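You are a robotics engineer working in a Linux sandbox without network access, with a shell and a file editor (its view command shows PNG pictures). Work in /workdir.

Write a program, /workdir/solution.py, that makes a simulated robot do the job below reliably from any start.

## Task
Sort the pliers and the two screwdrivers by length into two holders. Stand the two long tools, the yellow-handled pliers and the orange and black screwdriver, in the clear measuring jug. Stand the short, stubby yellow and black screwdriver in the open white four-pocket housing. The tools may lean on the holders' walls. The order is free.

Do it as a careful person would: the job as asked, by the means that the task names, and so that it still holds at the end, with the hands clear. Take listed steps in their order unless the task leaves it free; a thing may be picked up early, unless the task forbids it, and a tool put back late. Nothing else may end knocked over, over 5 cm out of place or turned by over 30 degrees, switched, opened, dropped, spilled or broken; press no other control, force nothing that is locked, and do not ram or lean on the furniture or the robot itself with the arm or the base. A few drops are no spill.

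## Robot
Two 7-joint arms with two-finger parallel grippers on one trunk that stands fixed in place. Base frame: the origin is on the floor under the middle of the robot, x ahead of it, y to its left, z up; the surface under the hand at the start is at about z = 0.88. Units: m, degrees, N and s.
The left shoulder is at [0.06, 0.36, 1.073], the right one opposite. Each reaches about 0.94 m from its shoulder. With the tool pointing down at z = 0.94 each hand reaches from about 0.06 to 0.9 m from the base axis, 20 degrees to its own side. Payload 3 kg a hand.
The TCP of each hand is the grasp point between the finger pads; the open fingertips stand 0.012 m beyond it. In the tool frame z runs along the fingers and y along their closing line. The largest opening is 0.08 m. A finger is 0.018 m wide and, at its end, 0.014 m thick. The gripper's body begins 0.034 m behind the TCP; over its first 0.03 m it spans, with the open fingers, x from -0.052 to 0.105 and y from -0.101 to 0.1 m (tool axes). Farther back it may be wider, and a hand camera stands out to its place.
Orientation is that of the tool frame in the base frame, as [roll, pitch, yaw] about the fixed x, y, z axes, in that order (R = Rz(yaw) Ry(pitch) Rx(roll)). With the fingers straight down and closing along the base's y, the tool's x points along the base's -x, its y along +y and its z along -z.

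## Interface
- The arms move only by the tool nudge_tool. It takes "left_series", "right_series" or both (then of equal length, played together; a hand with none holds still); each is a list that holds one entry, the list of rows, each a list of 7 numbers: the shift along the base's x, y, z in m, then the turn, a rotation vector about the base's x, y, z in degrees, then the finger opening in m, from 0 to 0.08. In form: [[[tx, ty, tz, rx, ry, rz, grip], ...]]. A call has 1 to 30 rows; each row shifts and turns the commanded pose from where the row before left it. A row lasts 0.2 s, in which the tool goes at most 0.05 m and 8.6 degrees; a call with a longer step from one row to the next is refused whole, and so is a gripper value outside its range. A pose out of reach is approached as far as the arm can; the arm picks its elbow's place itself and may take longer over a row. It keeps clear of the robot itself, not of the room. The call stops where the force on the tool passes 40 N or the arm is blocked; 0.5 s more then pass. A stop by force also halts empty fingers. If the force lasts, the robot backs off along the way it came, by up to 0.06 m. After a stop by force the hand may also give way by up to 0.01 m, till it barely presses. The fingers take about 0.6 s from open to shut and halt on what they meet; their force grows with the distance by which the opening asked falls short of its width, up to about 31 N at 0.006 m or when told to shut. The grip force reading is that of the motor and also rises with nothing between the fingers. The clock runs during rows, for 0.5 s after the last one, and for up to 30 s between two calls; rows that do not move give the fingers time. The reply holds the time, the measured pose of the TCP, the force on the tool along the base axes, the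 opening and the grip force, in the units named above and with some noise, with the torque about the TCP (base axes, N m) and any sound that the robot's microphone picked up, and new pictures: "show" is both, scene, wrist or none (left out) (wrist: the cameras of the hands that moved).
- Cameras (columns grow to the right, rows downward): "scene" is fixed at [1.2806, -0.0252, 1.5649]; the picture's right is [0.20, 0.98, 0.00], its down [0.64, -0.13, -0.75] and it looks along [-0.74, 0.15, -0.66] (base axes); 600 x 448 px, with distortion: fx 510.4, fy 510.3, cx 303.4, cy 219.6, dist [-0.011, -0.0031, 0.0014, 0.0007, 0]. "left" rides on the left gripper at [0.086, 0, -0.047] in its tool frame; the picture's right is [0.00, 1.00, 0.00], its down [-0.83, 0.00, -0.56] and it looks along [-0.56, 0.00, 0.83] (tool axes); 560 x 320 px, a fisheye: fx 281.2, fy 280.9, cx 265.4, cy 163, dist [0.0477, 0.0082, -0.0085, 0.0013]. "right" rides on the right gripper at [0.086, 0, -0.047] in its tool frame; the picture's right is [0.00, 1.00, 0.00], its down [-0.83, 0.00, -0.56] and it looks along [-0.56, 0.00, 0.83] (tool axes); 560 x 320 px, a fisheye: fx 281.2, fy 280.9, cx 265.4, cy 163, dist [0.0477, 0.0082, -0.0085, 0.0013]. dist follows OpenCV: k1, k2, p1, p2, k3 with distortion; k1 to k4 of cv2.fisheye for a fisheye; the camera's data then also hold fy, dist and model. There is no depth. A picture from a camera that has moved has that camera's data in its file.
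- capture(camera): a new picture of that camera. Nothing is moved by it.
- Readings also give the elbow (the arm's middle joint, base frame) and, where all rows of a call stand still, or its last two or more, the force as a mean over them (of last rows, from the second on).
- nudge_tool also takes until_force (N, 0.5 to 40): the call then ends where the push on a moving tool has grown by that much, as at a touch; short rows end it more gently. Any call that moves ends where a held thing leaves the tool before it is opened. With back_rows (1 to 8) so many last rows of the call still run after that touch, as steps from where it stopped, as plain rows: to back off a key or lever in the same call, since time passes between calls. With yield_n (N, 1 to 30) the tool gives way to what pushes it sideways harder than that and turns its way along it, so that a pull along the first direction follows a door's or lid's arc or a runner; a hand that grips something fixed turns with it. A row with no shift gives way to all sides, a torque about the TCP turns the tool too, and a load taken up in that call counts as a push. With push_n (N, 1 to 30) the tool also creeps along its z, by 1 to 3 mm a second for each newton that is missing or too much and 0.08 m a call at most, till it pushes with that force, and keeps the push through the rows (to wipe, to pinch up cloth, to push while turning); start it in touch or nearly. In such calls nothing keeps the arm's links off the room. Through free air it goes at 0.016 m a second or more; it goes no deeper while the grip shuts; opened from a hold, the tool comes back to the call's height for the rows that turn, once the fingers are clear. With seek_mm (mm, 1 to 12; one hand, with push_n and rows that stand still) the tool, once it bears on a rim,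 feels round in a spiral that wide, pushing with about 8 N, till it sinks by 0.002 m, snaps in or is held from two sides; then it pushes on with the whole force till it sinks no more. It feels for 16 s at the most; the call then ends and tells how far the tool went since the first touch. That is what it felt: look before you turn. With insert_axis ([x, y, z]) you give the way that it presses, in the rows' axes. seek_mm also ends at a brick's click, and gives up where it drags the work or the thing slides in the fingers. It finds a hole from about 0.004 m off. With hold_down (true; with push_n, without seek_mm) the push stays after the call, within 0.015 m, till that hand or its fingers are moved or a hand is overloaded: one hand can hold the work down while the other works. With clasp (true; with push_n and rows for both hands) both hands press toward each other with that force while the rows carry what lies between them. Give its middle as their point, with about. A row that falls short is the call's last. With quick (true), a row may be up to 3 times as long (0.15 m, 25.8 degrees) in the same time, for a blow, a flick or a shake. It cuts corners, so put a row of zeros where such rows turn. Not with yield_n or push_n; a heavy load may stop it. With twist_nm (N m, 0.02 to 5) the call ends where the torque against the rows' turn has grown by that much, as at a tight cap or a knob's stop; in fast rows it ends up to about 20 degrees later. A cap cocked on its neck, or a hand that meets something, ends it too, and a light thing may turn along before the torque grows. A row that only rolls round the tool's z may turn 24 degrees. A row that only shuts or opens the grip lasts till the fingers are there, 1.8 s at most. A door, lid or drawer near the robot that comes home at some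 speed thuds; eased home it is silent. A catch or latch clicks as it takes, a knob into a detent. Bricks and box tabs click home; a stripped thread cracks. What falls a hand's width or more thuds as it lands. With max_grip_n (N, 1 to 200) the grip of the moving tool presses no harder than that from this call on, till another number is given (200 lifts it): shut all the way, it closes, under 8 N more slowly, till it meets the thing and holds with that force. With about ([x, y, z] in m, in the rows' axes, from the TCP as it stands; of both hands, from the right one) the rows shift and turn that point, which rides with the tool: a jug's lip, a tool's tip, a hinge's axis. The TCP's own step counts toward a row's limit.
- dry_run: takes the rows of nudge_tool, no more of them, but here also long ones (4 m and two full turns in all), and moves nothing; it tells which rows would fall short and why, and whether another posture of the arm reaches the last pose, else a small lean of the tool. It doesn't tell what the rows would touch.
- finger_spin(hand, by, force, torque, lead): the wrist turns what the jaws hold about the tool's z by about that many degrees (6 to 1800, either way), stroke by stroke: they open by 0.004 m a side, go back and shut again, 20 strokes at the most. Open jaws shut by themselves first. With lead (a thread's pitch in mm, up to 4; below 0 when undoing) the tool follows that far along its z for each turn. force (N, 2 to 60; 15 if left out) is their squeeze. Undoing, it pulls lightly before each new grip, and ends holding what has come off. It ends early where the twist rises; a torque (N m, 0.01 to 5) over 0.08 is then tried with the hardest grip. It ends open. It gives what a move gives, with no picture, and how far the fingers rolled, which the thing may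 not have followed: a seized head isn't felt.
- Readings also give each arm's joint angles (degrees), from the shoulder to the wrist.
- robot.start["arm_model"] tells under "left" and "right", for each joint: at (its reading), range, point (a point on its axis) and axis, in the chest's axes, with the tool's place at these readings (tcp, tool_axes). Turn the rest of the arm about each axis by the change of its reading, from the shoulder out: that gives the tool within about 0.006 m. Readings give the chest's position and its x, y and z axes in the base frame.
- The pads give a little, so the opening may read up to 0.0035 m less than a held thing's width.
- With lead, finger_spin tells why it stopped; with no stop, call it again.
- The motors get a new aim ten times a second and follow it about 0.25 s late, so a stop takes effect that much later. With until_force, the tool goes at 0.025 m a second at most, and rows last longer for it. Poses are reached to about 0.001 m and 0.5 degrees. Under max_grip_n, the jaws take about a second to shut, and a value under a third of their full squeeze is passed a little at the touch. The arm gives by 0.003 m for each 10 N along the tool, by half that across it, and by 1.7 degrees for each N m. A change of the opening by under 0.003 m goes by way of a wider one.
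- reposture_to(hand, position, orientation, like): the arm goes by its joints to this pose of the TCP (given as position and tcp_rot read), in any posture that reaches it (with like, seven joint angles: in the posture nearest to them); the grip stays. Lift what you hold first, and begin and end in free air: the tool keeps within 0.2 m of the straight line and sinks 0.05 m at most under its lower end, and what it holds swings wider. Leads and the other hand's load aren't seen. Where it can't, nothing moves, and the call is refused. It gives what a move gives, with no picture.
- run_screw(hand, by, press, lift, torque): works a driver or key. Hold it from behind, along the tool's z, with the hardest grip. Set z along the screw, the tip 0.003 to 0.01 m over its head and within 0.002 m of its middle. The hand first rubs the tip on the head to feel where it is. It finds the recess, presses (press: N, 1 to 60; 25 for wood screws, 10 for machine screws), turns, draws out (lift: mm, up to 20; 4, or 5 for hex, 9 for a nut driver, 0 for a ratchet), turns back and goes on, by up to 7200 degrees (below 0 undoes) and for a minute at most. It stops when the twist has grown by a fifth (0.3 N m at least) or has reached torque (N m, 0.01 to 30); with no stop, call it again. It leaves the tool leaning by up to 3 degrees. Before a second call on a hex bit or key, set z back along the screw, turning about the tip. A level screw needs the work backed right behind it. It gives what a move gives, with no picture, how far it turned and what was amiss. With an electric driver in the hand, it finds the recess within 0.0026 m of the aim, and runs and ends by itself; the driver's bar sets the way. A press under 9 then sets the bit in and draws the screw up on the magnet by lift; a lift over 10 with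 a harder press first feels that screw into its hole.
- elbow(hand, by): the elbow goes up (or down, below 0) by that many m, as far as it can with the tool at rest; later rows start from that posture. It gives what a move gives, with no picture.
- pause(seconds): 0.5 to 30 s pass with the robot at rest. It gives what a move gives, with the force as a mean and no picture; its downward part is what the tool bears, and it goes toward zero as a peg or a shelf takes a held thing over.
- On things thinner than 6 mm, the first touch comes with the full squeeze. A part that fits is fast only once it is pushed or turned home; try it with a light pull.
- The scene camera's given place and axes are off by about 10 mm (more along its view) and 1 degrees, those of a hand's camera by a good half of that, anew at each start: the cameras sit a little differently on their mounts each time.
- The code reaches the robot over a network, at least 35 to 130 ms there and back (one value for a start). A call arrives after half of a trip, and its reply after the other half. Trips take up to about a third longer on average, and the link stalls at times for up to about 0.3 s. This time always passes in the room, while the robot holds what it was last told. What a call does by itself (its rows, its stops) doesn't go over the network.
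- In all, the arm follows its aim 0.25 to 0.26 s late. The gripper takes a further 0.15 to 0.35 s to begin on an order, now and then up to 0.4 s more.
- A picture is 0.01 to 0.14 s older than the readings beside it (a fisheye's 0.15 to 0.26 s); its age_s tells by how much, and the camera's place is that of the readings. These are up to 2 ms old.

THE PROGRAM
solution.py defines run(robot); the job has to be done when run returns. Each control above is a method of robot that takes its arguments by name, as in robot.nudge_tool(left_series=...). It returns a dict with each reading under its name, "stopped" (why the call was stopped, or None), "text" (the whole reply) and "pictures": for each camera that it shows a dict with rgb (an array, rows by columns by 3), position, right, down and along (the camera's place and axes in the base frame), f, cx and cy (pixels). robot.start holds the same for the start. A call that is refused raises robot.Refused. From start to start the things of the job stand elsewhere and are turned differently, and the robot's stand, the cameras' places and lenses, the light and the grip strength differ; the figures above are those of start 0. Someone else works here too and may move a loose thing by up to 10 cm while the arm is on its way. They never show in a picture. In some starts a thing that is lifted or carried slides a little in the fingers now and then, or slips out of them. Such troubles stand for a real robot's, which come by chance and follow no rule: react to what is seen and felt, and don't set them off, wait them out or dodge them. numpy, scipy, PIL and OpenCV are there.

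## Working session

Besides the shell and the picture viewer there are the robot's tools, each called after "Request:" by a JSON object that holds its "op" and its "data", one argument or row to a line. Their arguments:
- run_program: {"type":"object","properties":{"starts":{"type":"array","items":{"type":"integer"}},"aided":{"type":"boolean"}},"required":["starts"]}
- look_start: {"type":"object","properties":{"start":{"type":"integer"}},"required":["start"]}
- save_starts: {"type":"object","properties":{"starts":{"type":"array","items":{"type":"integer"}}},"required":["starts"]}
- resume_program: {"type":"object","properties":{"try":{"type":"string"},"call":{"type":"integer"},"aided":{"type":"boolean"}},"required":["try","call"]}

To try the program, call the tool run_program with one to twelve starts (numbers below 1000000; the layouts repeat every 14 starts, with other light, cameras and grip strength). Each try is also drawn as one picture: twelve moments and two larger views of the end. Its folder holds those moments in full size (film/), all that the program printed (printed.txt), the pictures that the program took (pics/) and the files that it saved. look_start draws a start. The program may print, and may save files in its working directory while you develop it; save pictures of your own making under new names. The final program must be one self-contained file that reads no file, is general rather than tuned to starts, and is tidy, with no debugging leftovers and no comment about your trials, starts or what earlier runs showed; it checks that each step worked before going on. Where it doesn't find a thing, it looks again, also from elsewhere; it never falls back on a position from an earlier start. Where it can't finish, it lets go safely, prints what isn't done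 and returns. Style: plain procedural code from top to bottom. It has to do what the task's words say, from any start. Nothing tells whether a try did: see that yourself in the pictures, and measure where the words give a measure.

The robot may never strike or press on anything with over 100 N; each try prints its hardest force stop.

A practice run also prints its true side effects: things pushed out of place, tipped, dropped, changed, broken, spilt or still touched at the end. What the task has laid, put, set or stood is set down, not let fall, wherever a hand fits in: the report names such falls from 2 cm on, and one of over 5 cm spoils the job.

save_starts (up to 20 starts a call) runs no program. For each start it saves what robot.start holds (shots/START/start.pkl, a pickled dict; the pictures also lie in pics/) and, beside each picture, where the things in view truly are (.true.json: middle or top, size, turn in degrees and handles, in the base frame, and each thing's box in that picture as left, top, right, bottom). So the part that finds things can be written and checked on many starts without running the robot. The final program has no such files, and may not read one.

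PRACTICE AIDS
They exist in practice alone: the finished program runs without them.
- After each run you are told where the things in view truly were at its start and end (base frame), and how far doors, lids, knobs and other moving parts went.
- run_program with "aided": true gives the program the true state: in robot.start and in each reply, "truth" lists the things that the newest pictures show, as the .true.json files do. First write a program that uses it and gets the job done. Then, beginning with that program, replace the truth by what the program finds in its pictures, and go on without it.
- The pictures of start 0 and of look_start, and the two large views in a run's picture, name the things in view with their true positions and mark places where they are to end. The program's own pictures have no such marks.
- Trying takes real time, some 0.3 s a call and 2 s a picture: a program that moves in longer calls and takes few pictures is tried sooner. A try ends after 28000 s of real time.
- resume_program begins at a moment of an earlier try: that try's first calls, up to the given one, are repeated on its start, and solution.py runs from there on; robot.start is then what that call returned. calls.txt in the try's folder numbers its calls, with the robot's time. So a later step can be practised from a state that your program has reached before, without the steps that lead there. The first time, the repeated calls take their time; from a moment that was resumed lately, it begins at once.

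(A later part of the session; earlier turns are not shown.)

```bash
cd /workdir && cat src/00_head.py src/10_camera.py src/20_find.py
```

```text
"""Stand the pliers and the long screwdriver in the jug, and the stubby screwdriver in the housing."""
from collections import Counter
from functools import cache
from itertools import product

import cv2
import numpy as np
from scipy import ndimage
from scipy.optimize import least_squares
from scipy.spatial import KDTree
from scipy.spatial.distance import cdist
from scipy.spatial.transform import Rotation

X, Y, Z = np.eye(3)
TABLE = 0.88
FLOOR = TABLE + 0.004  # inside both holders
RIMS = {"housing": TABLE + 0.05, "jug": TABLE + 0.145}
SEEN = 0.55  # the least match with the pictures at which a tool counts as seen
DULLED = {"housing": 0, "jug": 0.25}  # by how much less a tool matches the pictures when it stands in each
CARRY = TABLE + 0.035  # tools are carried above this, and higher where things stand
HIGH = TABLE + 0.16  # above both holders
OVERHEAD = TABLE + 0.24  # above all that stands on the bench
RELEASE = {"housing": 0.03, "jug": 0.012}  # by how much the fingers open to let go in each
BENCH = (0.34, 1.08, -0.62, 0.66)  # searched area: x from, x to, y from, y to
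UPPER_ARM, FOREARM, FOREARM_KINK = 0.327, 0.393, 12  # shoulder to elbow to wrist; the forearm's axis dips below that
SIDES = {"left": 1, "right": -1}
DOWNWARD = np.diag([1.0, -1.0, -1.0])
RANDOM = np.random.default_rng(0)

# Where the left hand takes its pictures of the bench, mirrored for the right: x, y, z, turn from rest, pitch.
VIEWPOINTS = [(0.56, 0.1, 1.2, 0, 0), (0.68, 0.02, 1.18, 50, 5), (0.76, 0.2, 1.18, 0, -5),
              (0.68, 0.22, 1.18, -85, 15), (0.64, 0.38, 1.2, 80, 25), (0.45, 0.42, 1.22, 0, 0)]

# A tool's frame has its origin at the butt, x toward the tip and z up as it lies. Grips, the hinge, the painted and
# dark bands and the foot (the end that it is stood on) are distances from the butt. On the bench its butt is at the
# height lying and its axis slopes down to the tip. typical is its usual match with a picture. The outline lists
# (distance, offset to both sides, radius).
TOOLS = {
    "stubby screwdriver": dict(
        holder="housing", paint="yellow", length=0.095, width=0.036, lying=0.0175, slope=7, hinge=0, typical=0.55,
        foot=0, end_grips=[0.074], middle_grips=[0.024, 0.014, 0.033, 0.046],
        painted=[(0, 0.01), (0.042, 0.054)], dark=[(0.01, 0.042), (0.08, 0.095)],
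        outline=[(0, 0, 0.006), (0.003, 0, 0.012), (0.01, 0, 0.0175), (0.03, 0, 0.017), (0.042, 0, 0.0135),
                 (0.053, 0, 0.0135), (0.055, 0, 0.003), (0.095, 0, 0.003)]),
    "pliers": dict(
        holder="jug", paint="yellow", length=0.173, width=0.055, lying=0.008, slope=0, hinge=0.138, typical=0.9,
        foot=0.173, end_grips=[0.022, 0.017], middle_grips=[0.075, 0.09, 0.058, 0.04, 0.02],
        painted=[(0, 0.102)], dark=[],
        outline=[(0, 0.0205, 0.0055), (0.045, 0.0205, 0.0065), (0.06, 0.019, 0.0068), (0.08, 0.0165, 0.007),
                 (0.101, 0.0148, 0.0075), (0.104, 0.013, 0.004), (0.12, 0.006, 0.006), (0.158, 0.006, 0.006),
                 (0.173, 0.003, 0.004)]),
    "long screwdriver": dict(
        holder="jug", paint="orange", length=0.204, width=0.034, lying=0.0165, slope=3.3, hinge=0, typical=0.7,
        foot=0.204, end_grips=[0.028], middle_grips=[0.05, 0.04, 0.064, 0.09, 0.018],
        painted=[(0, 0.016), (0.078, 0.104)], dark=[(0.016, 0.078), (0.189, 0.204)],
        outline=[(0, 0, 0.006), (0.004, 0, 0.012), (0.014, 0, 0.0165), (0.058, 0, 0.016), (0.078, 0, 0.0125),
                 (0.102, 0, 0.0125), (0.105, 0, 0.003), (0.204, 0, 0.003)]),
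}

STATE = {}  # the latest readings
ORDERED = {"left": 0.08, "right": 0.08}  # the opening that each hand was last told
HELD = {}  # for a hand that holds a tool: its name and its pose in the hand
# Other things seen or felt on the bench; later also its free area, each tool's pose and each holder's (x, y, yaw).
WORLD = {"clutter": np.zeros((0, 4)), "felt": np.zeros((0, 4))}
FAILED = Counter()  # how often a tool, hand and grip have come to nothing
MOUNT = {name: np.zeros(6) for name in ("scene", "left", "right")}  # shift and turn of each camera from its given place


# ---------------------------------------------------------------- geometry and pictures

def turn(axis, degrees):
    return Rotation.from_rotvec(np.radians(degrees) * np.asarray(axis, float)).as_matrix()


def unit(vectors):
    return vectors / (np.linalg.norm(vectors, axis=-1, keepdims=True) + 1e-12)


def compass(degrees):
    return np.stack([np.cos(np.radians(degrees)), np.sin(np.radians(degrees)), np.zeros_like(degrees)], axis=-1)


def bearing(vectors):
    return np.degrees(np.arctan2(vectors[..., 1], vectors[..., 0]))


def wrap(degrees):
    return (degrees + 180) % 360 - 180


def ramp(values, zero, one):
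    return np.clip((values - zero) / (one - zero), 0, 1)


def around(point, reach):
    return point[0] - reach, point[0] + reach, point[1] - reach, point[1] + reach


def compose(pose, local):
    """A pose (place, axes) given within another one, in the outer frame."""
    return pose[0] + pose[1] @ local[0], pose[1] @ local[1]


def inverse(pose):
    return -pose[1].T @ pose[0], pose[1].T


def shifted(pose, shift):
    return pose[0] + shift, pose[1]


def pick(poses, which):
    """One or some of a batch of poses."""
    return poses[0][which], poses[1][which]


def cheapest(costs, count):
    """Indices of the lowest finite costs, in order."""
    return np.argsort(costs)[:min(count, np.isfinite(costs).sum())]


def apart(pose, other):
    """Distance and angle between two poses."""
    return np.linalg.norm(pose[0] - other[0]), np.degrees(Rotation.from_matrix(pose[1] @ other[1].T).magnitude())


def hand_parts(opening):
    """The hand in its tool frame as rounded boxes (middle, half sizes, radius); the first two are the pads."""
    pads = [(0, side * (opening / 2 + 0.007), -0.002, 0.009, 0.007, 0.014, 0) for side in (1, -1)]
    knuckles = [(0, side * (opening / 2 + 0.016), -0.029, 0.0105, 0.012, 0.012, 0) for side in (1, -1)]
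    body = [(0, 0, -0.05, 0.018, 0.097, 0.012, 0.004), (0, 0, -0.076, 0.021, 0.091, 0.016, 0.01),
            (-0.041, 0, -0.07, 0.011, 0.016, 0.023, 0), (0, 0, -0.18, 0, 0, 0.07, 0.048)]
    camera = [(0.0925, 0, -0.07, 0, 0.008, 0, 0.021), (0.055, 0, -0.09, 0.03, 0.015, 0.01, 0)]
    return np.array(pads + knuckles + body + camera)


def camera_pose(view):
    """Place and axes (rows: right, down, along) of a picture's camera, with its mount corrected."""
    axes = np.array([view["right"], view["down"], view["along"]])
    mount = MOUNT[view["camera"]]
    return view["position"] + mount[:3] @ axes, Rotation.from_rotvec(mount[3:]).as_matrix() @ axes


def project(view, points):
    """Columns and rows of points in a picture; points beside or behind the camera fall far outside."""
    place, axes = camera_pose(view)
    x, y, z = np.moveaxis(((points - place) @ axes.T).astype(np.float32), -1, 0)
    k = view["dist"].astype(np.float32)
    if view["model"] == "fisheye":
        radius = np.hypot(x, y) + 1e-9
        angle = np.minimum(np.arctan2(radius, z), 1.4)
        a2 = angle * angle
        scale = angle * (1 + a2 * (k[0] + a2 * (k[1] + a2 * (k[2] + a2 * k[3])))) / radius
        u, v = x * scale, y * scale
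    else:
        depth = np.maximum(z, 0.6 * np.hypot(x, y) + 1e-9)
        x, y = x / depth, y / depth
        r2 = x * x + y * y
        scale = 1 + r2 * (k[0] + r2 * (k[1] + r2 * k[4]))
        u = x * scale + 2 * k[2] * x * y + k[3] * (r2 + 2 * x * x)
        v = y * scale + k[2] * (r2 + 2 * y * y) + 2 * k[3] * x * y
    return u * np.float32(view["f"]) + np.float32(view["cx"]), v * np.float32(view["fy"]) + np.float32(view["cy"])


def sample(image, pixels):
    return cv2.remap(image, *pixels, cv2.INTER_LINEAR)


def level_grid(area, height, step):
    """Points of a level plane; rows run along x and columns along y."""
    x, y = np.meshgrid(np.arange(area[0], area[1], step), np.arange(area[2], area[3], step), indexing="ij")
    return np.dstack([x, y, np.full_like(x, height)])


def hide(view, points):
    """Mask the part of a picture that lies within the outline of some points."""
    if (unit(points - view["position"]) @ view["along"]).min() > 0.3:
        cv2.fillConvexPoly(view["clear"], cv2.convexHull(np.column_stack(project(view, points)).astype(np.int32)), 0)


def make_view(picture, camera, hands):
    """Prepare a picture: take out the colour cast, map its colours and mask the hands, each (pose, opening)."""
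    view = dict(picture, camera=camera)
    view["position"], view["dist"] = np.array(picture["position"]), np.array(picture["dist"])
    rgb = picture["rgb"].astype(np.float32) + 4
    cast = np.median((rgb / rgb.mean(axis=2, keepdims=True)).reshape(-1, 3), axis=0).astype(np.float32)
    rgb /= cast
    view["light"] = np.log(rgb.mean(axis=2))
    red, green, blue = np.moveaxis(rgb, 2, 0)
    view["yellow"] = ramp(1 - blue / green, 0.15, 0.42) * ramp(red / green, 0.9, 1.02) * ramp(red / green, 1.5, 1.35)
    view["orange"] = ramp(1 - green / red, 0.12, 0.33) * ramp(blue / green, 0.98, 0.86)
    view["dark"] = ramp(np.median(view["light"]) - view["light"], 0.05, 0.7) * ramp(blue / red, 0.5, 0.75)
    view["clear"] = np.zeros(rgb.shape[:2], np.float32)
    view["clear"][2:-2, 2:-2] = 1
    signs = np.array(list(product((-1, 1), repeat=3)))
    for (place, axes), opening in hands:
        for part in hand_parts(opening):
            hide(view, place + (part[:3] + signs * (part[3:6] + part[6] + 0.002)) @ axes.T)
    return view


def calibrate(views):
    """Correct the cameras' mounts so that the sight lines to features seen in several pictures meet."""
    step = 0.0013
    grid = level_grid((BENCH[0], BENCH[1] + 0.15, *BENCH[2:]), TABLE + 0.03, step)
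    sift, features = cv2.SIFT_create(contrastThreshold=0.02), []
    for view in views:
        pixels = project(view, grid)
        image = np.clip((sample(view["light"], pixels) - np.median(view["light"])) * 90 + 140, 0, 255).astype(np.uint8)
        mask = cv2.erode((sample(view["clear"], pixels) > 0.9).astype(np.uint8), np.ones((9, 9)))
        found = {point.pt: cv2.KeyPoint(*point.pt, point.size, 0, point.response, point.octave)
                 for point in sift.detect(image, mask) if point.size < 12}
        found, looks = sift.compute(image, list(found.values()))
        if len(found) > 10:
            spots = grid[0, 0] + step * np.array([(point.pt[1], point.pt[0], 0) for point in found])
            place, axes = camera_pose(view)
            features.append((view, spots, unit((spots - place) @ axes.T), unit(looks)))
    pairs = []
    for index, (view_a, spots_a, rays_a, looks_a) in enumerate(features):
        for view_b, spots_b, rays_b, looks_b in features[:index]:
            if np.linalg.norm(view_a["position"] - view_b["position"]) < 0.05:
                continue
            likeness = looks_a @ looks_b.T - (np.linalg.norm(spots_a[:, None] - spots_b, axis=2) > 0.07)
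            partner = likeness.argmax(axis=1)
            second, first = np.sort(likeness, axis=1)[:, -2:].T
            good = (likeness.argmax(axis=0)[partner] == np.arange(len(partner))) & (first > 0.88)
            good &= 1 - first < 0.6 * (1 - second)
            if good.sum() > 3:
                pairs.append((view_a, rays_a[good], view_b, rays_b[partner[good]]))

    def misses(mounts):
        MOUNT.update(zip(MOUNT, mounts.reshape(-1, 6)))
        result = [mounts / np.tile([0.01, 0.01, 0.01, 0.02, 0.02, 0.02], 3) * 0.2]
        for view_a, rays_a, view_b, rays_b in pairs:
            (place_a, axes_a), (place_b, axes_b) = camera_pose(view_a), camera_pose(view_b)
            a, b, base = rays_a @ axes_a, rays_b @ axes_b, place_b - place_a
            normal_a, normal_b = np.cross(base, a), np.cross(base, b)
            spread = np.sqrt((normal_a ** 2 + normal_b ** 2).sum(axis=1))
            result.append(view_a["f"] * (normal_a * b).sum(axis=1) / spread)
        return np.concatenate(result)

    mounts = np.concatenate(list(MOUNT.values()))
    for tolerance in (4.0, 1.2, 0.4):
        mounts = least_squares(misses, mounts, loss="cauchy", f_scale=tolerance, x_scale=0.01, max_nfev=12).x
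    return int((np.abs(misses(mounts)[18:]) < 0.6).sum())


# ---------------------------------------------------------------- finding things

def optimise(score, spread, rounds=12, count=100):
    """Offsets, drawn at first with the given spread about zero, that make a batched score largest."""
    centre, spread = np.zeros(len(spread)), np.array(spread, float)
    shape, best = np.diag(spread), (-np.inf, centre)
    for _ in range(rounds):
        trials = centre + RANDOM.normal(size=(count, len(shape))) @ shape
        trials[0], trials[1] = centre, best[1]
        scores = score(trials)
        elite = trials[np.argsort(-scores)[:count // 8]]
        best = float(scores.max()), elite[0]
        centre = elite.mean(axis=0)
        shape = np.vstack([(elite - centre) / np.sqrt(len(elite)), 0.45 * shape])
    return best


def template_peaks(layers, step, angles, count):
    """Best (x, y, yaw) of a flat template. A layer is (field, points, weights); complex ones hold doubled angles."""
    best, best_yaw = -np.inf, 0
    for yaw in angles:
        total = 0
        for field, points, weights in layers:
            cells = np.rint(points[:, :2] @ turn(Z, yaw)[:2, :2].T / step).astype(int)
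            half = np.abs(cells).max()
            kernel = np.zeros((2 * half + 1,) * 2, complex)
            directed = np.iscomplexobj(field)
            np.add.at(kernel, tuple((cells + half).T), weights * (np.exp(2j * np.radians(yaw)) if directed else 1))
            for part in (np.real, np.imag) if directed else (np.real,):
                total = total + cv2.filter2D(part(field).astype(np.float32), -1, part(kernel).astype(np.float32),
                                             borderType=cv2.BORDER_CONSTANT)
        best_yaw, best = np.where(total > best, yaw, best_yaw), np.maximum(total, best)
    peaks = np.argwhere(best == ndimage.maximum_filter(best, int(0.04 / step)))
    peaks = peaks[np.argsort(-best[tuple(peaks.T)])[:count]]
    return [(BENCH[0] + row * step, BENCH[2] + column * step, float(best_yaw[row, column])) for row, column in peaks]


def tool_stations(tool, step):
    """Cross-sections along a tool in its own frame: centres, radii, and how the centres move as its hinge opens."""
    along, offset, radius = np.array(tool["outline"]).T
    s = np.arange(step / 2, tool["length"], step)
    sides = (1, -1) if tool["hinge"] else (1,)
    centres = np.vstack([np.column_stack([s, side * np.interp(s, along, offset), 0 * s]) for side in sides])
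    levers = np.sign(centres[:, 1:2]) * np.abs(tool["hinge"] - centres[:, :1]) * Y * np.radians(1)
    return centres, np.tile(np.interp(s, along, radius), len(sides)), levers


@cache
def tool_probes(name):
    """Points on and just beside a tool: centres, levers, steps across and toward the eye, weights of paint and dark."""
    tool = TOOLS[name]
< truncated lines 299-335 >
... a screwdriver's black tip would be, from 0 to 1."""
    across = unit(np.cross(tips - camera_pose(view)[0], axes))
    steps = [(along, side) for side in (0, -0.005, 0.005) for along in (-0.012, -0.008, -0.004)] + [(0.004, 0)]
    pixels = project(view, tips[:, None] + np.array(steps) @ np.stack([axes, across], axis=1))
    light = sample(view["light"], pixels)
    inside, left, right = light[:, :9].reshape(-1, 3, 3).mean(axis=2).T
    contrast = (2 * np.minimum(left, right) + light[:, 9]) / 3 - inside
    return np.tanh(np.maximum(contrast, 0) / 0.8) * sample(view["clear"], pixels).min(axis=1)


def tool_match(views, name, butts, frames, spreads, least_seen=0.6):
    """How well each pose of a tool explains the pictures: about 1 where it is, about 0 elsewhere.

    Seen from behind, a screwdriver shows only the band at its butt; stood on its butt, only the one at its collar.
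    """
    tool = TOOLS[name]
    centres, levers, steps, weights = tool_probes(name)
    centres = butts[:, None] + (centres + spreads[:, None, None] * levers) @ frames.transpose(0, 2, 1)
    axes, total = frames[:, :, 0], 0
    upended = axes[:, 2] > 0.6
    for view in views:
        sight = unit(butts - camera_pose(view)[0])
        across = unit(np.cross(sight, axes))
        pixels = project(view, centres + steps @ np.stack([across, np.cross(across, axes)], axis=1))
        clear = sample(view["clear"], pixels)
        result = np.array([(sample(view[tool["paint"]], pixels) * clear) @ weights[:, 0] / tool["typical"],
                           clear @ np.maximum(weights[:, 0], 0)])
        if tool["dark"]:
            shading = 0.7 + 0.5 * np.clip((sample(view["dark"], pixels) * clear) @ weights[:, 1], 0, 0.7)
            shading *= 0.9 + 0.4 * tip_match(view, butts + tool["length"] * axes, axes)
            result[0] *= shading
            end_on = np.maximum(ramp((sight * axes).sum(axis=1), 0.7, 0.9), upended)
            if end_on.any():
                blob = band_match(view, tool, butts, axes, upended.astype(int))
                blob[0] *= np.where(upended, 1.4 * shading, 1)
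                result += end_on * (blob - result)
        total = total + result
    return total[0] / np.maximum(total[1], least_seen)


def best_views(views, point, count):
    """The views that show a point nearest, leaving out those that do not show it."""
    showing = [view for view in views if sample(view["clear"], project(view, point[None, None]))[0, 0] > 0.5]
    return sorted(showing, key=lambda view: np.linalg.norm(view["position"] - point) / view["f"])[:count] or views[:1]


def fit_tool(views, name, pose, pivot, basis, shifts, turns, opening=0, rounds=12, least_seen=0.6):
    """Refine a tool's pose by shifts along and turns about a basis' axes through a pivot, and by opening its hinge."""
    def moved(offsets):
        turned = Rotation.from_rotvec(offsets[:, 3:6] @ basis.T, degrees=True).as_matrix()
        spreads = np.clip(spread_of(pose) + offsets[:, 6], 0, 16)
        return pivot + offsets[:, :3] @ basis.T + turned @ (pose[0] - pivot), turned @ pose[1], spreads

    sizes = [*shifts, *turns, opening if TOOLS[name]["hinge"] else 0]
    score, offset = optimise(lambda offsets: tool_match(views, name, *moved(offsets), least_seen), sizes, rounds)
    return score, tuple(part[0] for part in moved(offset[None]))


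def spread_of(pose):
    """By how many degrees each handle of a hinged tool stands open; a pose without that entry is shut."""
    return pose[2] if len(pose) > 2 else 0.0


def spreads_of(name):
    return (0, 4, 8, 12) if TOOLS[name]["hinge"] else (0,)


def level_pose(name):
    """A tool lying on the bench with its butt over the origin. A spot is a level shift and turn of this pose."""
    return (TABLE + TOOLS[name]["lying"]) * Z, turn(Y, TOOLS[name]["slope"])


def middle_of(name, pose):
    return pose[0] + TOOLS[name]["length"] / 2 * pose[1][:, 0]


def foot_of(name, pose):
    """Where the end is that a tool is stood on, and the direction from there along the tool."""
    foot, axis = TOOLS[name]["foot"], pose[1][..., 0]
    return pose[0] + foot * axis, -axis if foot else axis


def standing_poses(foot, places, turns):
    """Poses of a tool that stands on this end at these places, turned from upright by these rotations."""
    frames = turns.as_matrix() @ turn(Y, 90 if foot else -90)
    return places - foot * frames[:, :, 0], frames


def fit_lying_tool(views, name, pose, shift, swing, propped, **options):
    """Refine a lying tool's pose in the plane; its height and slant as well if it is propped up on something."""
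    pivot, basis = pose[0] + TOOLS[name]["middle_grips"][0] * pose[1][:, 0], turn(Z, bearing(pose[1][:, 0]))
    shifts, turns = shift * np.array([1, 1, 2.5 * propped]), swing * np.array([1.5 * propped, 2.5 * propped, 1])
    return fit_tool(views, name, pose, pivot, basis, shifts, turns, 1, **options)


def paint_field(views, colour, height, step):
    """Mean over the views of how much of a colour there is in a level plane."""
    grid, paint, seen = level_grid(BENCH, height, step), 0, 0
    for view in views:
        pixels = project(view, grid)
        clear = sample(view["clear"], pixels)
        paint, seen = paint + sample(view[colour], pixels) * clear, seen + clear
    return paint / np.maximum(seen, 1)


def find_lying_tool(views, name, height=0.0):
    """Score and pose of a tool that lies on the bench, or on something about so much higher."""
    tool, step = TOOLS[name], 0.003
    paint = paint_field(views, tool["paint"], TABLE + tool["lying"] + height + 0.003, step)
    centres, levers, steps, weights = tool_probes(name)
    middle, fits = tool["painted"][-1][1] / 2, []
    for spread in spreads_of(name):
        layer = paint, centres + spread * levers + steps[:, :1] * Y - middle * X, weights[:, 0]
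        peaks = template_peaks([layer], step, range(0, 360, 10), 2 if spread else 3)
        for (x, y, yaw), flip in product(peaks, (0, 180)):
            spot = np.array([x, y, height]) - middle * compass(yaw + flip), turn(Z, yaw + flip)
            pose = *compose(spot, level_pose(name)), spread
            near = best_views(views, np.array([x, y, TABLE + height]), 5)
            fits.append((*fit_lying_tool(near, name, pose, 0.004, 6, height > 0, rounds=4 if height else 3), near))
    _, pose, near = max(fits, key=lambda fit: fit[0])
    return fit_lying_tool(near, name, pose, 0.003, 3, height > 0)


def find_upended_tool(views, name):
    """Score and pose of a screwdriver that stands on its butt on the bench, its frame's z about toward the robot."""
    tool, step, ring, fits = TOOLS[name], 0.003, compass(np.arange(0, 360, 30)), []
    paint = paint_field(views, tool["paint"], TABLE + tool["painted"][-1][1], step)
    layer = paint, np.vstack([0.009 * ring, 0.024 * ring]), np.repeat((1, -1), len(ring))
    frame = turn(Z, RANDOM.uniform(-45, 45)) @ turn(Y, -89.9)
    for x, y, _ in template_peaks([layer], step, [0], 3):
        butt = np.array([x, y, TABLE])
        fits.append(fit_tool(best_views(views, butt, 6), name, (butt, frame), butt, np.eye(3), 0.003 * (X + Y), 0 * Z))
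    return max(fits, key=lambda fit: fit[0])


def find_standing_tool(views, name, holder):
    """Score and pose of a tool that has its foot or its tip on the floor of a holder."""
    (x, y, yaw), count, fits = WORLD[holder], 5000, []
    room, most = ((0.095, 0.032, 0), 55) if holder == "housing" else ((0.025, 0.025, 0), 30)
    places = (RANDOM.uniform(-1, 1, (count, 3)) * room) @ turn(Z, yaw).T + (x, y, FLOOR)
    turns = Rotation.from_euler("ZYZ", RANDOM.uniform(0, (360, most, 360), (count, 3)), degrees=True)
    near = best_views(views, np.array([x, y, RIMS[holder]]), 6)

    def refined(pose, foot, rounds):
        pivot, level = pose[0] + foot * pose[1][:, 0], np.column_stack([X, Y, pose[1][:, 0]])
        return *fit_tool(near, name, pose, pivot, level, (0.005, 0.005, 0), (2.5, 2.5, 12), 2, rounds), foot

    for foot in {TOOLS[name]["foot"], TOOLS[name]["length"]}:
        poses = *standing_poses(foot, places, turns), RANDOM.choice(spreads_of(name), count)
        for index in np.argsort(-tool_match(near, name, *poses))[:6]:
            fits.append(refined([part[index] for part in poses], foot, 5))
    score, pose, _ = refined(*max(fits, key=lambda fit: fit[0])[1:], 12)
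    return score + DULLED[holder], pose


def is_standing(name):
    """Whether a tool, as last seen, stands in its holder."""
    holder = TOOLS[name]["holder"]
    if name not in WORLD or holder not in WORLD:
        return False
    x, y, yaw = WORLD[holder]
    middle = (middle_of(name, WORLD[name]) - (x, y, 0)) @ turn(Z, yaw)
    inside = (np.abs(middle[:2]) < (0.1, 0.037)).all() if holder == "housing" else np.hypot(*middle[:2]) < 0.052
    return bool(inside and abs(WORLD[name][1][2, 0]) > np.cos(np.radians(45)))


def edge_field(views, area, height, step, kind):
    """Mean over the views of the edges in a level plane, as complex directions.

    "line": any edge, by its doubled angle; "ridge": bright lines, likewise; "step": edges with their sign.
    """
    grid, total, seen = level_grid(area, height, step), 0, 0
    for view in views:
        pixels = project(view, grid)
        clear = cv2.erode(np.floor(sample(view["clear"], pixels) + 0.01), np.ones((3, 3) if kind == "step" else (7, 7)))
        light = cv2.GaussianBlur(sample(view["light"], pixels), (0, 0), max(0.0012 / step, 0.6))
        gx, gy = np.gradient(light * np.float32(0.002 / step))
        if kind == "ridge":
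            (gxx, gxy), gyy = np.gradient(gx), np.gradient(gy, axis=1)
            field, floor = (gyy - gxx - 2j * gxy) * np.float32(0.002 / step), 0.03
        elif kind == "line":
            field, floor = (gx + 1j * gy) ** 2, 0.012 ** 2
        else:
            field, floor = gx + 1j * gy, 0.02
        total, seen = total + clear * field / (np.abs(field) + floor), seen + clear
    return total / (seen + (3 if kind == "step" else 1))


def holder_outlines(name):
    """A holder's level edges in its own frame: (height, kind of edge, points, directions across the edge)."""
    def straight(start, end):
        points = np.linspace(start, end, int(np.linalg.norm(np.subtract(end, start)) / 0.003))
        return np.column_stack([points, np.full(len(points), bearing(np.subtract(end, start)) + 90)])

    def ring(radius):
        angle = np.linspace(-np.pi, np.pi, 90, endpoint=False)
        points = radius(angle) * np.exp(1j * angle)
        across = np.angle(np.roll(points, -1) - np.roll(points, 1), deg=True) + 90
        return np.column_stack([points.real, points.imag, across])

    if name == "housing":
        a, b = 0.0985, 0.0355
        rim = [straight((-a, y), (a, y)) for y in (b, -b)] + [straight((x, -b), (x, b)) for x in (a, -a)]
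        dividers = [straight((x, -0.025), (x, 0.025)) for x in (-0.0485, 0, 0.0485)]
        return [(TABLE + 0.049, "ridge", np.vstack(rim)), (TABLE + 0.03, "ridge", np.vstack(dividers))]
    rim = ring(lambda angle: 0.0585 + 0.0115 * ramp(np.abs(angle), 2.3, np.pi) ** 2)
    handle = [straight((0.064, side), (0.09, side)) for side in (0.009, -0.009)]
    base = [ring(lambda angle, r=r: r)[::2] for r in (0.038, 0.041, 0.046)]
    return [(TABLE + 0.144, "line", np.vstack([rim, *handle])), (TABLE + 0.003, "line", np.vstack(base))]


def fit_holder(views, name, guess, reach=0.004):
    """Score and (x, y, yaw) of a holder close to a guess."""
    area, step, layers = around(guess, 0.13), 0.001, []
    for height, kind, edges in holder_outlines(name):
        field = edge_field(views, area, height, step, kind)
        layers.append((cv2.GaussianBlur(np.dstack([field.real, field.imag]).astype(np.float32), (0, 0), 1.0), edges))

    def score(offsets):
        x, y, yaw = (offsets + guess).T[:, :, None]
        parts = []
        for field, edges in layers:
            points = (edges[:, :2] @ (1, 1j)) * np.exp(1j * np.radians(yaw)) + (x - area[0]) + 1j * (y - area[2])
            found = sample(field, (np.float32(points.imag / step), np.float32(points.real / step)))
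            doubled = 2 * np.radians(edges[:, 2] + yaw)
            parts.append((found[..., 0] * np.cos(doubled) + found[..., 1] * np.sin(doubled)).mean(axis=1))
        return np.mean(parts, axis=0)

    value, offset = optimise(score, (reach, reach, 4 if name == "housing" else 0), 8)
    if name == "jug":
        turns = offset + np.arange(0, 360, 5)[:, None] * Z
        guess = guess + turns[score(turns).argmax()]
        value, offset = optimise(score, (0.001, 0.001, 4), 6)
    return value, guess + offset


def find_holder(views, name):
    """Score and (x, y, yaw) of the housing or the jug; the jug's yaw points to its handle."""
    step, layers = 0.0025, []
    for height, kind, edges in holder_outlines(name):
        field = edge_field(views, BENCH, height, step, kind)
        layers.append((ndimage.gaussian_filter(field, 0.6), edges, np.exp(2j * np.radians(edges[:, 2])) / len(edges)))
    angles = range(0, 180, 4) if name == "housing" else range(0, 360, 45)
    guesses = template_peaks(layers, step, angles, 8)
    if name in WORLD:
        guesses = [WORLD[name], *sorted(guesses, key=lambda guess: np.linalg.norm((guess - WORLD[name])[:2]) > 0.15)]
    fits = [fit_holder(best_views(views, np.array([x, y, TABLE + 0.03]), 8), name, np.array([x, y, yaw]))
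            for x, y, yaw in guesses[:4]]
    near = [name in WORLD and np.linalg.norm((found - WORLD[name])[:2]) < 0.15 for _, found in fits]
    return fits[np.argmax([fit[0] for fit in fits] + 0.1 * np.array(near))]


def find_clutter(views):
    """Points on the upper edges of whatever stands on the bench: where the edges of many pictures coincide."""
    step, heights = 0.003, np.arange(TABLE - 0.006, TABLE + 0.23, 0.005)
    agreement = np.array([cv2.GaussianBlur(np.abs(edge_field(views, BENCH, height, step, "step")), (0, 0), 0.8)
                          for height in heights])
    cells = np.argwhere((agreement > 0.38) & (agreement == ndimage.maximum_filter1d(agreement, 7, axis=0)))
    values = agreement[tuple(cells.T)]
    points = np.column_stack([BENCH[0] + cells[:, 1] * step, BENCH[2] + cells[:, 2] * step, heights[cells[:, 0]]])
    wins = seen = 0
    for view in views:
        best = np.zeros_like(view["clear"])
        pixels = tuple(np.clip(np.rint(part).astype(int), 0, size - 1)
                       for part, size in zip(project(view, points)[::-1], best.shape))
        np.maximum.at(best, pixels, values)
        wins = wins + view["clear"][pixels] * (values > cv2.dilate(best, np.ones((3, 3)))[pixels] - 0.04)
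        seen = seen + view["clear"][pixels]
    sure = (wins >= 3) & (wins > seen / 2) & (points[:, 2] > TABLE + 0.02)
    solid = np.zeros(agreement.shape, bool)
    solid[tuple(cells[sure].T)] = True
    labels = ndimage.label(ndimage.maximum_filter(solid, (1, 2, 2)), np.ones((3, 3, 3)))[0][tuple(cells[sure].T)]
    return points[sure][np.bincount(labels)[labels] >= 120]
```

```bash
cd /workdir && cat src/30_motion.py src/50_job.py
```

```text
# ---------------------------------------------------------------- moving the arms

def attitude(heading, roll=0, pitch=0):
    """Axes of a hand whose camera side faces the heading; pitch tilts the fingers from straight down to that side."""
    return Rotation.from_euler("ZXY", [heading, roll, -pitch], degrees=True).as_matrix() @ DOWNWARD


def hand_pose(hand):
    axes = Rotation.from_euler("xyz", STATE[hand + "_tcp_rot"], degrees=True).as_matrix()
    return np.array(STATE[hand + "_position"]), axes


def other_hand(hand):
    return "right" if hand == "left" else "left"


def shoulder(hand):
    return np.array([0.06, 0.36 * SIDES[hand], 1.073])


def rest_pose(hand):
    return np.array([0.38, 0.55 * SIDES[hand], 1.22]), attitude(180)


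def wrist_place(hand, pose):
    along = pose[1][..., 2]
    flange = pose[0] - 0.207 * along
    back = shoulder(hand) - flange
    return flange + 0.088 * unit(back - along * (back * along).sum(axis=-1, keepdims=True))


def hand_angles(hand, pose, last_joint=-45):
    """Heading, roll and pitch, the heading in the turn that goes with about this angle of the last joint."""
    heading, roll, pitch = Rotation.from_matrix(pose[1] @ DOWNWARD).as_euler("ZXY", degrees=True).T
    expected = bearing(pose[0] - shoulder(hand)) + 180 + SIDES[hand] * last_joint
    return expected + wrap(heading - expected), roll, -pitch


def poses_along(hand, path, step, swing):
    """Poses from the present one through those of a path, at most a step and a swing apart."""
    poses = [hand_pose(hand)]
    last = np.array([*poses[0][0], *hand_angles(hand, poses[0], STATE[hand + "_joint angles"][6])])
    for pose in path:
        goal = np.array([*pose[0], *hand_angles(hand, pose)])
        if abs(wrap(goal[3] - last[3])) < 12:
            goal[3] = last[3] + wrap(goal[3] - last[3])
        count = int(max(np.linalg.norm(goal[:3] - last[:3]) / step, np.linalg.norm(goal[3:] - last[3:]) / swing)) + 1
        poses += [(values[:3], attitude(*values[3:])) for values in np.linspace(last, goal, count + 1)[1:]]
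        last = goal
    return poses


def series(hand, poses):
    """The rows that lead from each pose to the next, as an argument of nudge_tool or dry_run."""
    rows = [[*(b[0] - a[0]), *Rotation.from_matrix(b[1] @ a[1].T).as_rotvec(degrees=True), ORDERED[hand]]
            for a, b in zip(poses, poses[1:])]
    return {hand + "_series": [np.array(rows).tolist()]}


def in_reach(robot, hand, path):
    poses = poses_along(hand, path, 1.0, 35)
    poses = poses[:-3:len(poses) // 27 + 1] + poses[-3:]
    try:
        return "every row is in reach" in robot.dry_run(**series(hand, poses))["text"]
    except robot.Refused:
        return False


def still_holding(hand):
    """Whether a hand holds its tool; one that has slipped out is forgotten."""
    if hand in HELD and (STATE[hand + "_grip_width"] < 0.001 or "left the tool" in str(STATE["stopped"])):
        trace("slip", STATE[hand + "_grip_width"], STATE["stopped"], hand_pose(hand)[0])
        print(f"Slipped out of the {hand} hand: the {HELD.pop(hand)[0]}.")
    return hand in HELD


def move(robot, hand, path, step=0.04, **options):
    """Take a hand through the poses of a path; tells whether it arrived with all that it held."""
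    loaded = hand in HELD
    poses = poses_along(hand, path, step, min(7, 240 * step))
    poses.append(poses[-1])
    for first in range(0, len(poses) - 1, 20):
        part = poses[first:first + 21]
        try:
            STATE.update(robot.nudge_tool(**series(hand, part), **options))
        except robot.Refused:
            return False
        distance, angle = apart(hand_pose(hand), part[-1])
        if still_holding(hand) != loaded or STATE["stopped"] or distance > 0.012 or angle > 4:
            return False
    return True


def move_gently(robot, hand, pose, force):
    """Go to a pose precisely, stopping at a touch; the last part of the way is measured anew and made slowly."""
    for short, step in ((0.006, 0.01), (0, 0.0015), (0, 0.0015)):
        distance, angle = apart(hand_pose(hand), pose)
        goal = shifted(pose, min(short, distance) * unit(hand_pose(hand)[0] - pose[0]))
        if (distance > short + 0.0008 or angle > 0.6) and not move(robot, hand, [goal], step, until_force=force):
            return False
    return True


def set_fingers(robot, hand, opening):
    ORDERED[hand] = float(np.clip(opening, 0, 0.08))
    STATE.update(robot.nudge_tool(**series(hand, [hand_pose(hand)] * 5)))


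def tool_spheres(name, pose):
    centres, radii, levers = tool_stations(TOOLS[name], 0.006)
    return np.column_stack([pose[0] + (centres + spread_of(pose) * levers) @ pose[1].T, radii])


def part_bottoms(pose, opening):
    parts, up = hand_parts(opening), pose[1][..., 2, :]
    return pose[0][..., 2:] + up @ parts[:, :3].T - np.abs(up) @ parts[:, 3:6].T - parts[:, 6]


def raised(pose, height, load=None):
    """The pose, lifted if need be so that the hand and its load (name, pose in the hand) are above a height."""
    lowest = part_bottoms(pose, 0.08).min()
    if load:
        spheres = tool_spheres(load[0], compose(pose, load[1]))
        lowest = min(lowest, (spheres[:, 2] - spheres[:, 3]).min())
    return shifted(pose, max(0, height - lowest) * Z)


def routes(hand, goal, height, load=None):
    """Paths to a goal that cross the bench above a height: straight, or with the turn made where the arm is at ease."""
    start, end = raised(hand_pose(hand), height, load), raised(goal, height, load)
    yield [start, end, goal]
    for radius in (0.58, 0.48):
        turning = []
        for pose in (start, end):
            heading = hand_angles(hand, pose)[0]
            pitch = hand_angles(hand, start)[2] if load else 0
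            place = shoulder(hand) * (1, 1, 0) + radius * compass(bearing(pose[0] - shoulder(hand))) + TABLE * Z
            turning.append(raised((place, attitude(heading, 0, pitch)), height, load))
        yield [start, *turning, end, goal]


def find_route(robot, hand, goal, onward=()):
    """A path to the goal that the arm can follow, and go on from through the onward poses; None if there is none."""
    return next((path for path in routes(hand, goal, OVERHEAD) if in_reach(robot, hand, [*path, *onward])), None)


def rise(robot, hand):
    """Take an empty hand up over all that stands on the bench; with its joints at their ends, it turns on the way."""
    for _ in range(4):
        if move(robot, hand, [raised(hand_pose(hand), OVERHEAD)]):
            return
        start, spheres = hand_pose(hand), obstacles(None)
        least = min(0.015, hand_gap(hand, [start], ORDERED[hand], spheres) - 0.001)
        for angle in np.linspace(15, 75, 150):
            place, axis = start[0] + RANDOM.uniform(-0.08, 0.08, 3) * (1, 1, 0), unit(RANDOM.normal(size=3))
            path = [raised((place, turn(axis, angle) @ start[1]), OVERHEAD)]
            gap = hand_gap(hand, poses_along(hand, path, 0.01, 3), ORDERED[hand], spheres)
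            if gap > least and in_reach(robot, hand, path):
                trace("rise", hand, angle, axis, place - start[0])
                move(robot, hand, path, 0.02, until_force=8)
                break


def park(robot, hand):
    """Take an empty hand up and aside, and its arm into the usual posture."""
    goal, usual = rest_pose(hand), robot.start[hand + "_joint angles"]
    if apart(hand_pose(hand), goal)[0] > 0.01 or apart(hand_pose(hand), goal)[1] > 3:
        path = find_route(robot, hand, goal)
        if not (path and move(robot, hand, path)):
            rise(robot, hand)
            move(robot, hand, find_route(robot, hand, goal) or [hand_pose(hand)])
    ORDERED[hand] = 0.08
    twisted = np.abs(np.subtract(STATE[hand + "_joint angles"], usual)[[2, 4]]).max() > 35
    if (twisted or apart(hand_pose(hand), goal)[0] > 0.02) and hand_pose(hand)[0][2] > OVERHEAD:
        try:
            STATE.update(robot.reposture_to(hand=hand, position=goal[0].tolist(), orientation=[180, 0, 180],
                                            like=list(usual)))
        except robot.Refused:
            print(f"The {hand} arm could not take its usual posture.")


def park_both(robot):
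    for hand in sorted(SIDES, key=lambda hand: hand_pose(hand)[0][2]):
        park(robot, hand)


# ---------------------------------------------------------------- looking

def look(robot, *cameras):
    hands = [(hand_pose(hand), STATE[hand + "_grip_width"]) for hand in SIDES]
    return [make_view(robot.capture(camera=camera)["pictures"][camera], camera, hands) for camera in cameras]


def tour(robot, lap):
    """Pictures of the bench from both hands and the scene camera; each lap takes them from other places."""
    views = []
    park_both(robot)
    for hand, side in SIDES.items():
        for x, y, z, swing, pitch in VIEWPOINTS:
            x, y, swing = x - (0, 0.08, 0)[lap], y + (0, 0, 0.1)[lap], swing + (0, 30, -25)[lap]
            move(robot, hand, [(np.array([x, side * y, z]), attitude(180 + side * swing, 0, pitch))])
            views += look(robot, hand)
        park(robot, hand)
    return views + look(robot, "scene")


def without_tools(views, names):
    """Copies of the views in which these tools, where they were last seen, are masked."""
    views = [dict(view, clear=view["clear"].copy()) for view in views]
    for view, name in product(views, names):
        ring = compass(np.arange(0, 360, 30))[:, :2] @ camera_pose(view)[1][:2]
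        for sphere in tool_spheres(name, WORLD[name]):
            hide(view, sphere[:3] + (sphere[3] + 0.001) * ring)
    return views


def locate_tool(views, name):
    """Score and pose of a tool wherever it is: flat or upended on the bench, in a holder, or on top of something."""
    fits = [find_lying_tool(views, name)]
    if fits[0][0] < 0.8 or name in WORLD:
        fits += [find_standing_tool(views, name, holder) for holder in RIMS if holder in WORLD]
        fits += [] if TOOLS[name]["foot"] else [find_upended_tool(views, name)]
    if max(fit[0] for fit in fits) < 0.65:
        propped = [find_lying_tool(views, name, height) for height in (0.02, 0.045, 0.07)]
        fits += [(score, pose) for score, pose in propped if abs(pose[1][2, 0]) < 0.6]
    unmoved = [name in WORLD and apart(pose, WORLD[name])[0] < 0.04 for _, pose in fits]
    score, (butt, frame, spread) = fits[np.argmax([fit[0] for fit in fits] + 0.2 * np.array(unmoved))]
    across = unit(np.cross(Z, frame[:, 0]))
    if TOOLS[name]["hinge"]:
        across = frame[:, 1] * np.sign(frame[:, 1] @ across + 1e-9)
    return score, (butt, np.column_stack([frame[:, 0], across, np.cross(frame[:, 0], across)]), spread)


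def map_clutter(views):
    """Spheres that cover the tops of all other things on the bench."""
    points = find_clutter(views)
    for name, spheres in known_spheres().items():
        axes, margin = (2, 0.02) if name in RIMS or is_standing(name) else (3, 0.008)
        points = points[(cdist(points[:, :axes], spheres[:, :axes]) - spheres[:, 3]).min(axis=1) > margin]
    grid = level_grid(BENCH, 0, 0.008)
    cells = np.minimum(np.rint((points[:, :2] - grid[0, 0, :2]) / 0.008).astype(int), np.subtract(grid.shape[:2], 1))
    np.maximum.at(grid[..., 2], tuple(cells.T), points[:, 2])
    grid[..., 2] = ndimage.grey_closing(grid[..., 2], size=(10, 10))
    tops = grid[grid[..., 2] > 0]
    return np.column_stack([tops, np.full(len(tops), 0.002)])


def is_unmoved(holder, found):
    return holder in WORLD and np.linalg.norm(found[:2] - WORLD[holder][:2]) < 0.011


def survey(robot):
    """Find the holders and the tools anew, looking from elsewhere for what is missing."""
    tools = sorted(TOOLS, key=lambda name: TOOLS[name]["hinge"])
    missing, views = [*RIMS, *tools], []
    for lap in range(3):
        views += tour(robot, lap)
        if "bench" not in WORLD:
            calibrate(views)
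        for name in list(missing):
            if name in RIMS:
                score, found = find_holder(views, name)
                least = 0.16 if is_unmoved(name, found) else (0.27, 0.24, 0.22)[lap]
            else:
                score, found = locate_tool(without_tools(views, set(tools) - set(missing)), name)
                least = SEEN
            trace("survey", name, score, found)
            if score > least:
                WORLD[name] = found
                missing.remove(name)
        if not missing:
            break
    for name in missing:
        print(f"Not found: the {name}.")
        WORLD.pop(name, None)
    WORLD["clutter"] = map_clutter(views)
    if "bench" not in WORLD and known_spheres():
        extent = np.vstack(list(known_spheres().values()))[:, :2]
        WORLD["bench"] = extent.min(axis=0), extent.max(axis=0)


def confirm_tool(robot, name, hand):
    """Look with a hand's camera whether a tool still is where it was; gives its pose as seen now, or None."""
    score, found = fit_lying_tool(look(robot, hand), name, WORLD[name], 0.004, 3, False, least_seen=0.15)
    distance, angle = apart(found, WORLD[name])
    trace("confirm", name, score, found, distance, angle)
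    if score > 0.6 and distance < 0.018 and angle < 15:
        return found
    print(f"Not seen where expected: the {name}.")
    return None


def holder_in_place(views, holder):
    """Whether a holder is where it was; None if the pictures do not tell. If it is seen elsewhere, that is noted."""
    score, found = fit_holder(views, holder, WORLD[holder], 0.003)
    trace("holder", holder, score, found, np.linalg.norm(found[:2] - WORLD[holder][:2]))
    if score > 0.13 and is_unmoved(holder, found):
        return True
    score, found = find_holder(views, holder)
    if score < 0.23:
        return None
    print(f"Not seen where expected: the {holder}.")
    WORLD[holder] = found
    return False


def measure_held(views, hand):
    """Take note if a tool has clearly slid, or slid and pivoted, in the fingers; tells whether it was seen."""
    name, held = HELD[hand]
    pose = hand_pose(hand)
    expected = found = compose(pose, held)
    score = fit_tool(views, name, expected, *pose, (0.0007, 0.0007, 0.0007), (0, 1, 0), rounds=1)[0]
    for shift, angle, gain in ((0.003, 0, 1.1), (0.002, 3, 1.18), (0.008, 25, 1.3)):
        fit = fit_tool(views, name, expected, *pose, (shift, 0, shift), (0, angle, 0))
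        trace("try", fit[0] / score, 1000 * np.linalg.norm(middle_of(name, fit[1]) - middle_of(name, expected)), apart(fit[1], expected)[1])
        if fit[0] > max(SEEN, gain * score):
            score, found = fit
    distance = np.linalg.norm(middle_of(name, found) - middle_of(name, expected))
    trace("held", name, score, found, expected, distance, apart(found, expected)[1])
    if distance > 0.004:
        print(f"Shifted in the fingers: the {name}.")
        HELD[hand] = name, compose(inverse(pose), found)
    return score > SEEN


def confirm_standing(robot, name, hand):
    """Look from three sides whether a tool that a hand has let go stands in its holder; both hands end parked."""
    holder, observer = TOOLS[name]["holder"], other_hand(hand)
    views = look(robot, observer)
    park(robot, observer)
    above = np.append(WORLD[holder][:2], TABLE + 0.34) - 0.16 * X, attitude(180)
    move(robot, hand, find_route(robot, hand, above) or [hand_pose(hand)])
    views += look(robot, hand)
    park(robot, hand)
    score, WORLD[name] = find_standing_tool(views + look(robot, "scene"), name, holder)
    trace("standing", name, score, WORLD[name], is_standing(name))
    return score > SEEN and is_standing(name)


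def watch(robot, hand, target, working):
    """Aim a free hand's camera at a point from its own side, along the other hand's closing line if it can.

    It keeps out of the room over and under the poses at which the other hand will be working.
    """
    flat = np.array([1, 1, 0, 1])
    taken = np.vstack([hand_spheres(other_hand(hand), pose) for pose in working]) * flat
    sideways = np.clip(SIDES[hand] * bearing(working[0][1][:, 1]) % 180, 60, 135)
    for distance, side in product((0.3, 0.34, 0.38, 0.43, 0.48), (sideways, 95, 120)):
        eye = target + distance * compass(SIDES[hand] * side) + max(0.17, OVERHEAD + 0.03 - target[2]) * Z
        axes = attitude(SIDES[hand] * side, 0, 34 - np.degrees(np.arctan2(distance, eye[2] - target[2])))
        pose = eye - axes @ (0.086, 0, -0.047), axes
        if np.isfinite(reach_cost(hand, pose)) and sphere_gap(hand_spheres(hand, pose) * flat, taken) > 0.045:
            path = find_route(robot, hand, pose)
            trace("watch", distance, side)
            if path and move(robot, hand, path):
                return


# ---------------------------------------------------------------- the job

def pick_up(robot, name, hand, grip, tipping):
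    """Take hold of a tool, looking again from above it and before the fingers shut."""
    ORDERED[hand] = grasp_opening(name, grip)
    path = grasp_route(robot, name, WORLD[name], hand, grip, tipping)
    seen = path and move(robot, hand, path) and confirm_tool(robot, name, hand)
    if not seen:
        return False
    WORLD[name] = seen
    goal = grasp_pose(name, seen, grip)
    move_gently(robot, hand, goal, 5)
    if not confirm_tool(robot, name, hand):
        return False
    if apart(hand_pose(hand), goal)[0] > 0.004:
        print(f"The fingers did not get down to the {name}.")
        if STATE["stopped"]:
            place, axes = hand_pose(hand)
            fingertips = place + (hand_parts(ORDERED[hand])[:2, :3] + 0.014 * Z) @ axes.T
            WORLD["felt"] = np.vstack([WORLD["felt"], np.column_stack([fingertips, (0.004, 0.004)])])
        return False
    set_fingers(robot, hand, 0)
    trace("shut", name, STATE[hand + "_grip_width"], STATE[hand + "_finger_force"])
    if not 0.6 < (STATE[hand + "_grip_width"] + 0.002) / grasp_width(name, grip) < 1.4:
        print(f"The fingers did not shut on the {name}.")
        set_fingers(robot, hand, grasp_opening(name, grip))
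        return False
    pose = hand_pose(hand)
    HELD[hand] = name, seated(seen, pose)
    return move(robot, hand, lifting_path(name, seen, pose, tipping), 0.02)


def put_down(robot, hand, grip, lying):
    """Lay the tool in a hand flat on the bench in a pose; the hand opens only once it is down."""
    name = HELD[hand][0]
    pose = grasp_pose(name, lying, grip)
    path = carrying_route(robot, hand, raised(pose, TABLE + 0.02, HELD[hand]), [pose], HELD[hand])
    if not (path and move(robot, hand, path, 0.03)):
        return False
    move_gently(robot, hand, pose, 6)
    trace("laid", name, hand_pose(hand)[0] - pose[0])
    if hand not in HELD or hand_pose(hand)[0][2] > pose[0][2] + 0.012:
        return False
    del HELD[hand]
    set_fingers(robot, hand, grasp_opening(name, grip))
    WORLD[name] = lying
    seen = move(robot, hand, [shifted(hand_pose(hand), 0.1 * Z)], 0.02) and confirm_tool(robot, name, hand)
    WORLD[name] = seen or lying
    return bool(seen)


def lower_into_holder(robot, name, hand, stance):
    """From over its holder, lower a tool till it is felt to stand; tells whether it does."""
    entry, down = insertion(name, stance, HELD[hand][1])
    way = unit(down[0] - entry[0])
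    touched = not (move_gently(robot, hand, entry, 3) and move_gently(robot, hand, shifted(down, -0.008 * way), 3))
    trace("lowered", name, hand_pose(hand)[0] - down[0], touched)
    if hand not in HELD or apart(hand_pose(hand), down)[0] > 0.014:
        return False
    if holder_in_place(look(robot, other_hand(hand), hand, "scene"), TOOLS[name]["holder"]) is False:
        return False
    if not touched:
        move(robot, hand, [shifted(down, 0.012 * way)], 0.002, until_force=3)
    trace("touch", name, hand_pose(hand)[0] - down[0])
    return hand in HELD and bool(STATE["stopped"])


def bring_over_holder(robot, name, hand):
    """Carry the tool in a hand over its holder and check both with the other hand's camera; gives a stance or None."""
    holder, observer = TOOLS[name]["holder"], other_hand(hand)
    for _ in range(3):
        park(robot, observer)
        held = still_holding(hand) and HELD[hand][1]
        choice = held and choose_placement(robot, name, hand, held, placements(name, hand, held))
        if not choice:
            break
        stance, path = choice
        trace("stance", name, hand, stance, hand_angles(hand, path[-1]), len(path))
        if move(robot, hand, path, 0.03):
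            target = np.append(WORLD[holder][:2], (FLOOR + path[-1][0][2]) / 2)
            watch(robot, observer, target, insertion(name, stance, held))
            views = look(robot, observer, hand, "scene")
            if still_holding(hand) and measure_held(views, hand) and apart(HELD[hand][1], held)[1] < 7:
                in_place = holder_in_place(views, holder)
                if in_place is not None:
                    return stance if in_place else None
    return None


def stand_up(robot, name, hand):
    """Stand the tool in a hand in its holder; tells whether it is seen standing."""
    holder, stance = TOOLS[name]["holder"], bring_over_holder(robot, name, hand)
    if not stance:
        return False
    entry = insertion(name, stance, HELD[hand][1])[0]
    if not lower_into_holder(robot, name, hand, stance):
        print(f"The {name} did not go into the {holder} as expected.")
        move(robot, hand, [entry], 0.01)
        return False
    WORLD[name] = compose(hand_pose(hand), HELD.pop(hand)[1])
    set_fingers(robot, hand, STATE[hand + "_grip_width"] + RELEASE[holder])
    move(robot, hand, [shifted(hand_pose(hand), 0.06 * foot_of(name, stance)[1])], 0.01)
    rise(robot, hand)
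    return confirm_standing(robot, name, hand)


def lay_aside(robot, hand, grip):
    """Lay a tool that is still held on a free spot nearby; failing that, lower it where it is till it touches."""
    name = HELD[hand][0]
    spots, level = free_spots(name, 3000), level_pose(name)
    costs = grasp_cost(name, level, hand, grip, obstacles(name), False, spots) if len(spots[0]) else np.zeros(0)
    for index in cheapest(costs + 3 * np.linalg.norm(spots[0] - hand_pose(hand)[0], axis=1), 8):
        if hand in HELD:
            put_down(robot, hand, grip, compose(pick(spots, index), level))
    if hand in HELD:
        pose = hand_pose(hand)
        move_gently(robot, hand, (np.append(pose[0][:2], TABLE + 0.018), pose[1]), 4)
        HELD.pop(hand, None)
        set_fingers(robot, hand, grasp_opening(name, grip))


def push_clear(robot, name):
    """Slide a tool that no hand can take away from its neighbours; tells whether there was a way to try that."""
    plan = WORLD[name][0][2] < TABLE + 0.025 and "jug" in WORLD and choose_push(robot, name)
    trace("push", name, plan and (plan[0], plan[2][0], plan[3][0], hand_angles(plan[0], plan[2])))
    if not plan:
        return False
    hand, path, start, end = plan
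    set_fingers(robot, hand, 0)
    if move(robot, hand, path) and move(robot, hand, [start], 0.01, until_force=4):
        move(robot, hand, [end], 0.01, until_force=8)
        move(robot, hand, [shifted(hand_pose(hand), 0.01 * unit(start[0] - end[0]))], 0.005)
    return True


def advance(robot, name, hand, grip, spot):
    """Stand a tool in its holder, or lay it at a spot from which that can be done; tells whether all went well."""
    done = pick_up(robot, name, hand, grip, not spot)
    done = done and (put_down(robot, hand, grip, spot) if spot else stand_up(robot, name, hand))
    if hand in HELD:
        park(robot, other_hand(hand))
        lay_aside(robot, hand, grip)
    FAILED[name, hand, grip] += 0 if done else 1
    return done


def run(robot):
    STATE.update(robot.start)
    survey(robot)
    tries, checked = dict.fromkeys(TOOLS, 40), True
    while True:
        waiting = [name for name, tool in TOOLS.items()
                   if tries[name] > 0 and name in WORLD and tool["holder"] in WORLD and not is_standing(name)]
        if checked and not waiting:
            break
        done = False
        for name in waiting:
            plan = choose_plan(robot, name)
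            trace("way", name, plan)
            tries[name] -= 1
            if plan:
                done = advance(robot, name, *plan)
                break
            print(f"No hand can take the {name} from there.")
            if push_clear(robot, name):
                break
            tries[name] -= 9
        park_both(robot)
        if not done:
            survey(robot)
        checked = not done
    for name, tool in TOOLS.items():
        print(f"{'Done' if is_standing(name) else 'Not done'}: stand the {name} in the {tool['holder']}.")
```

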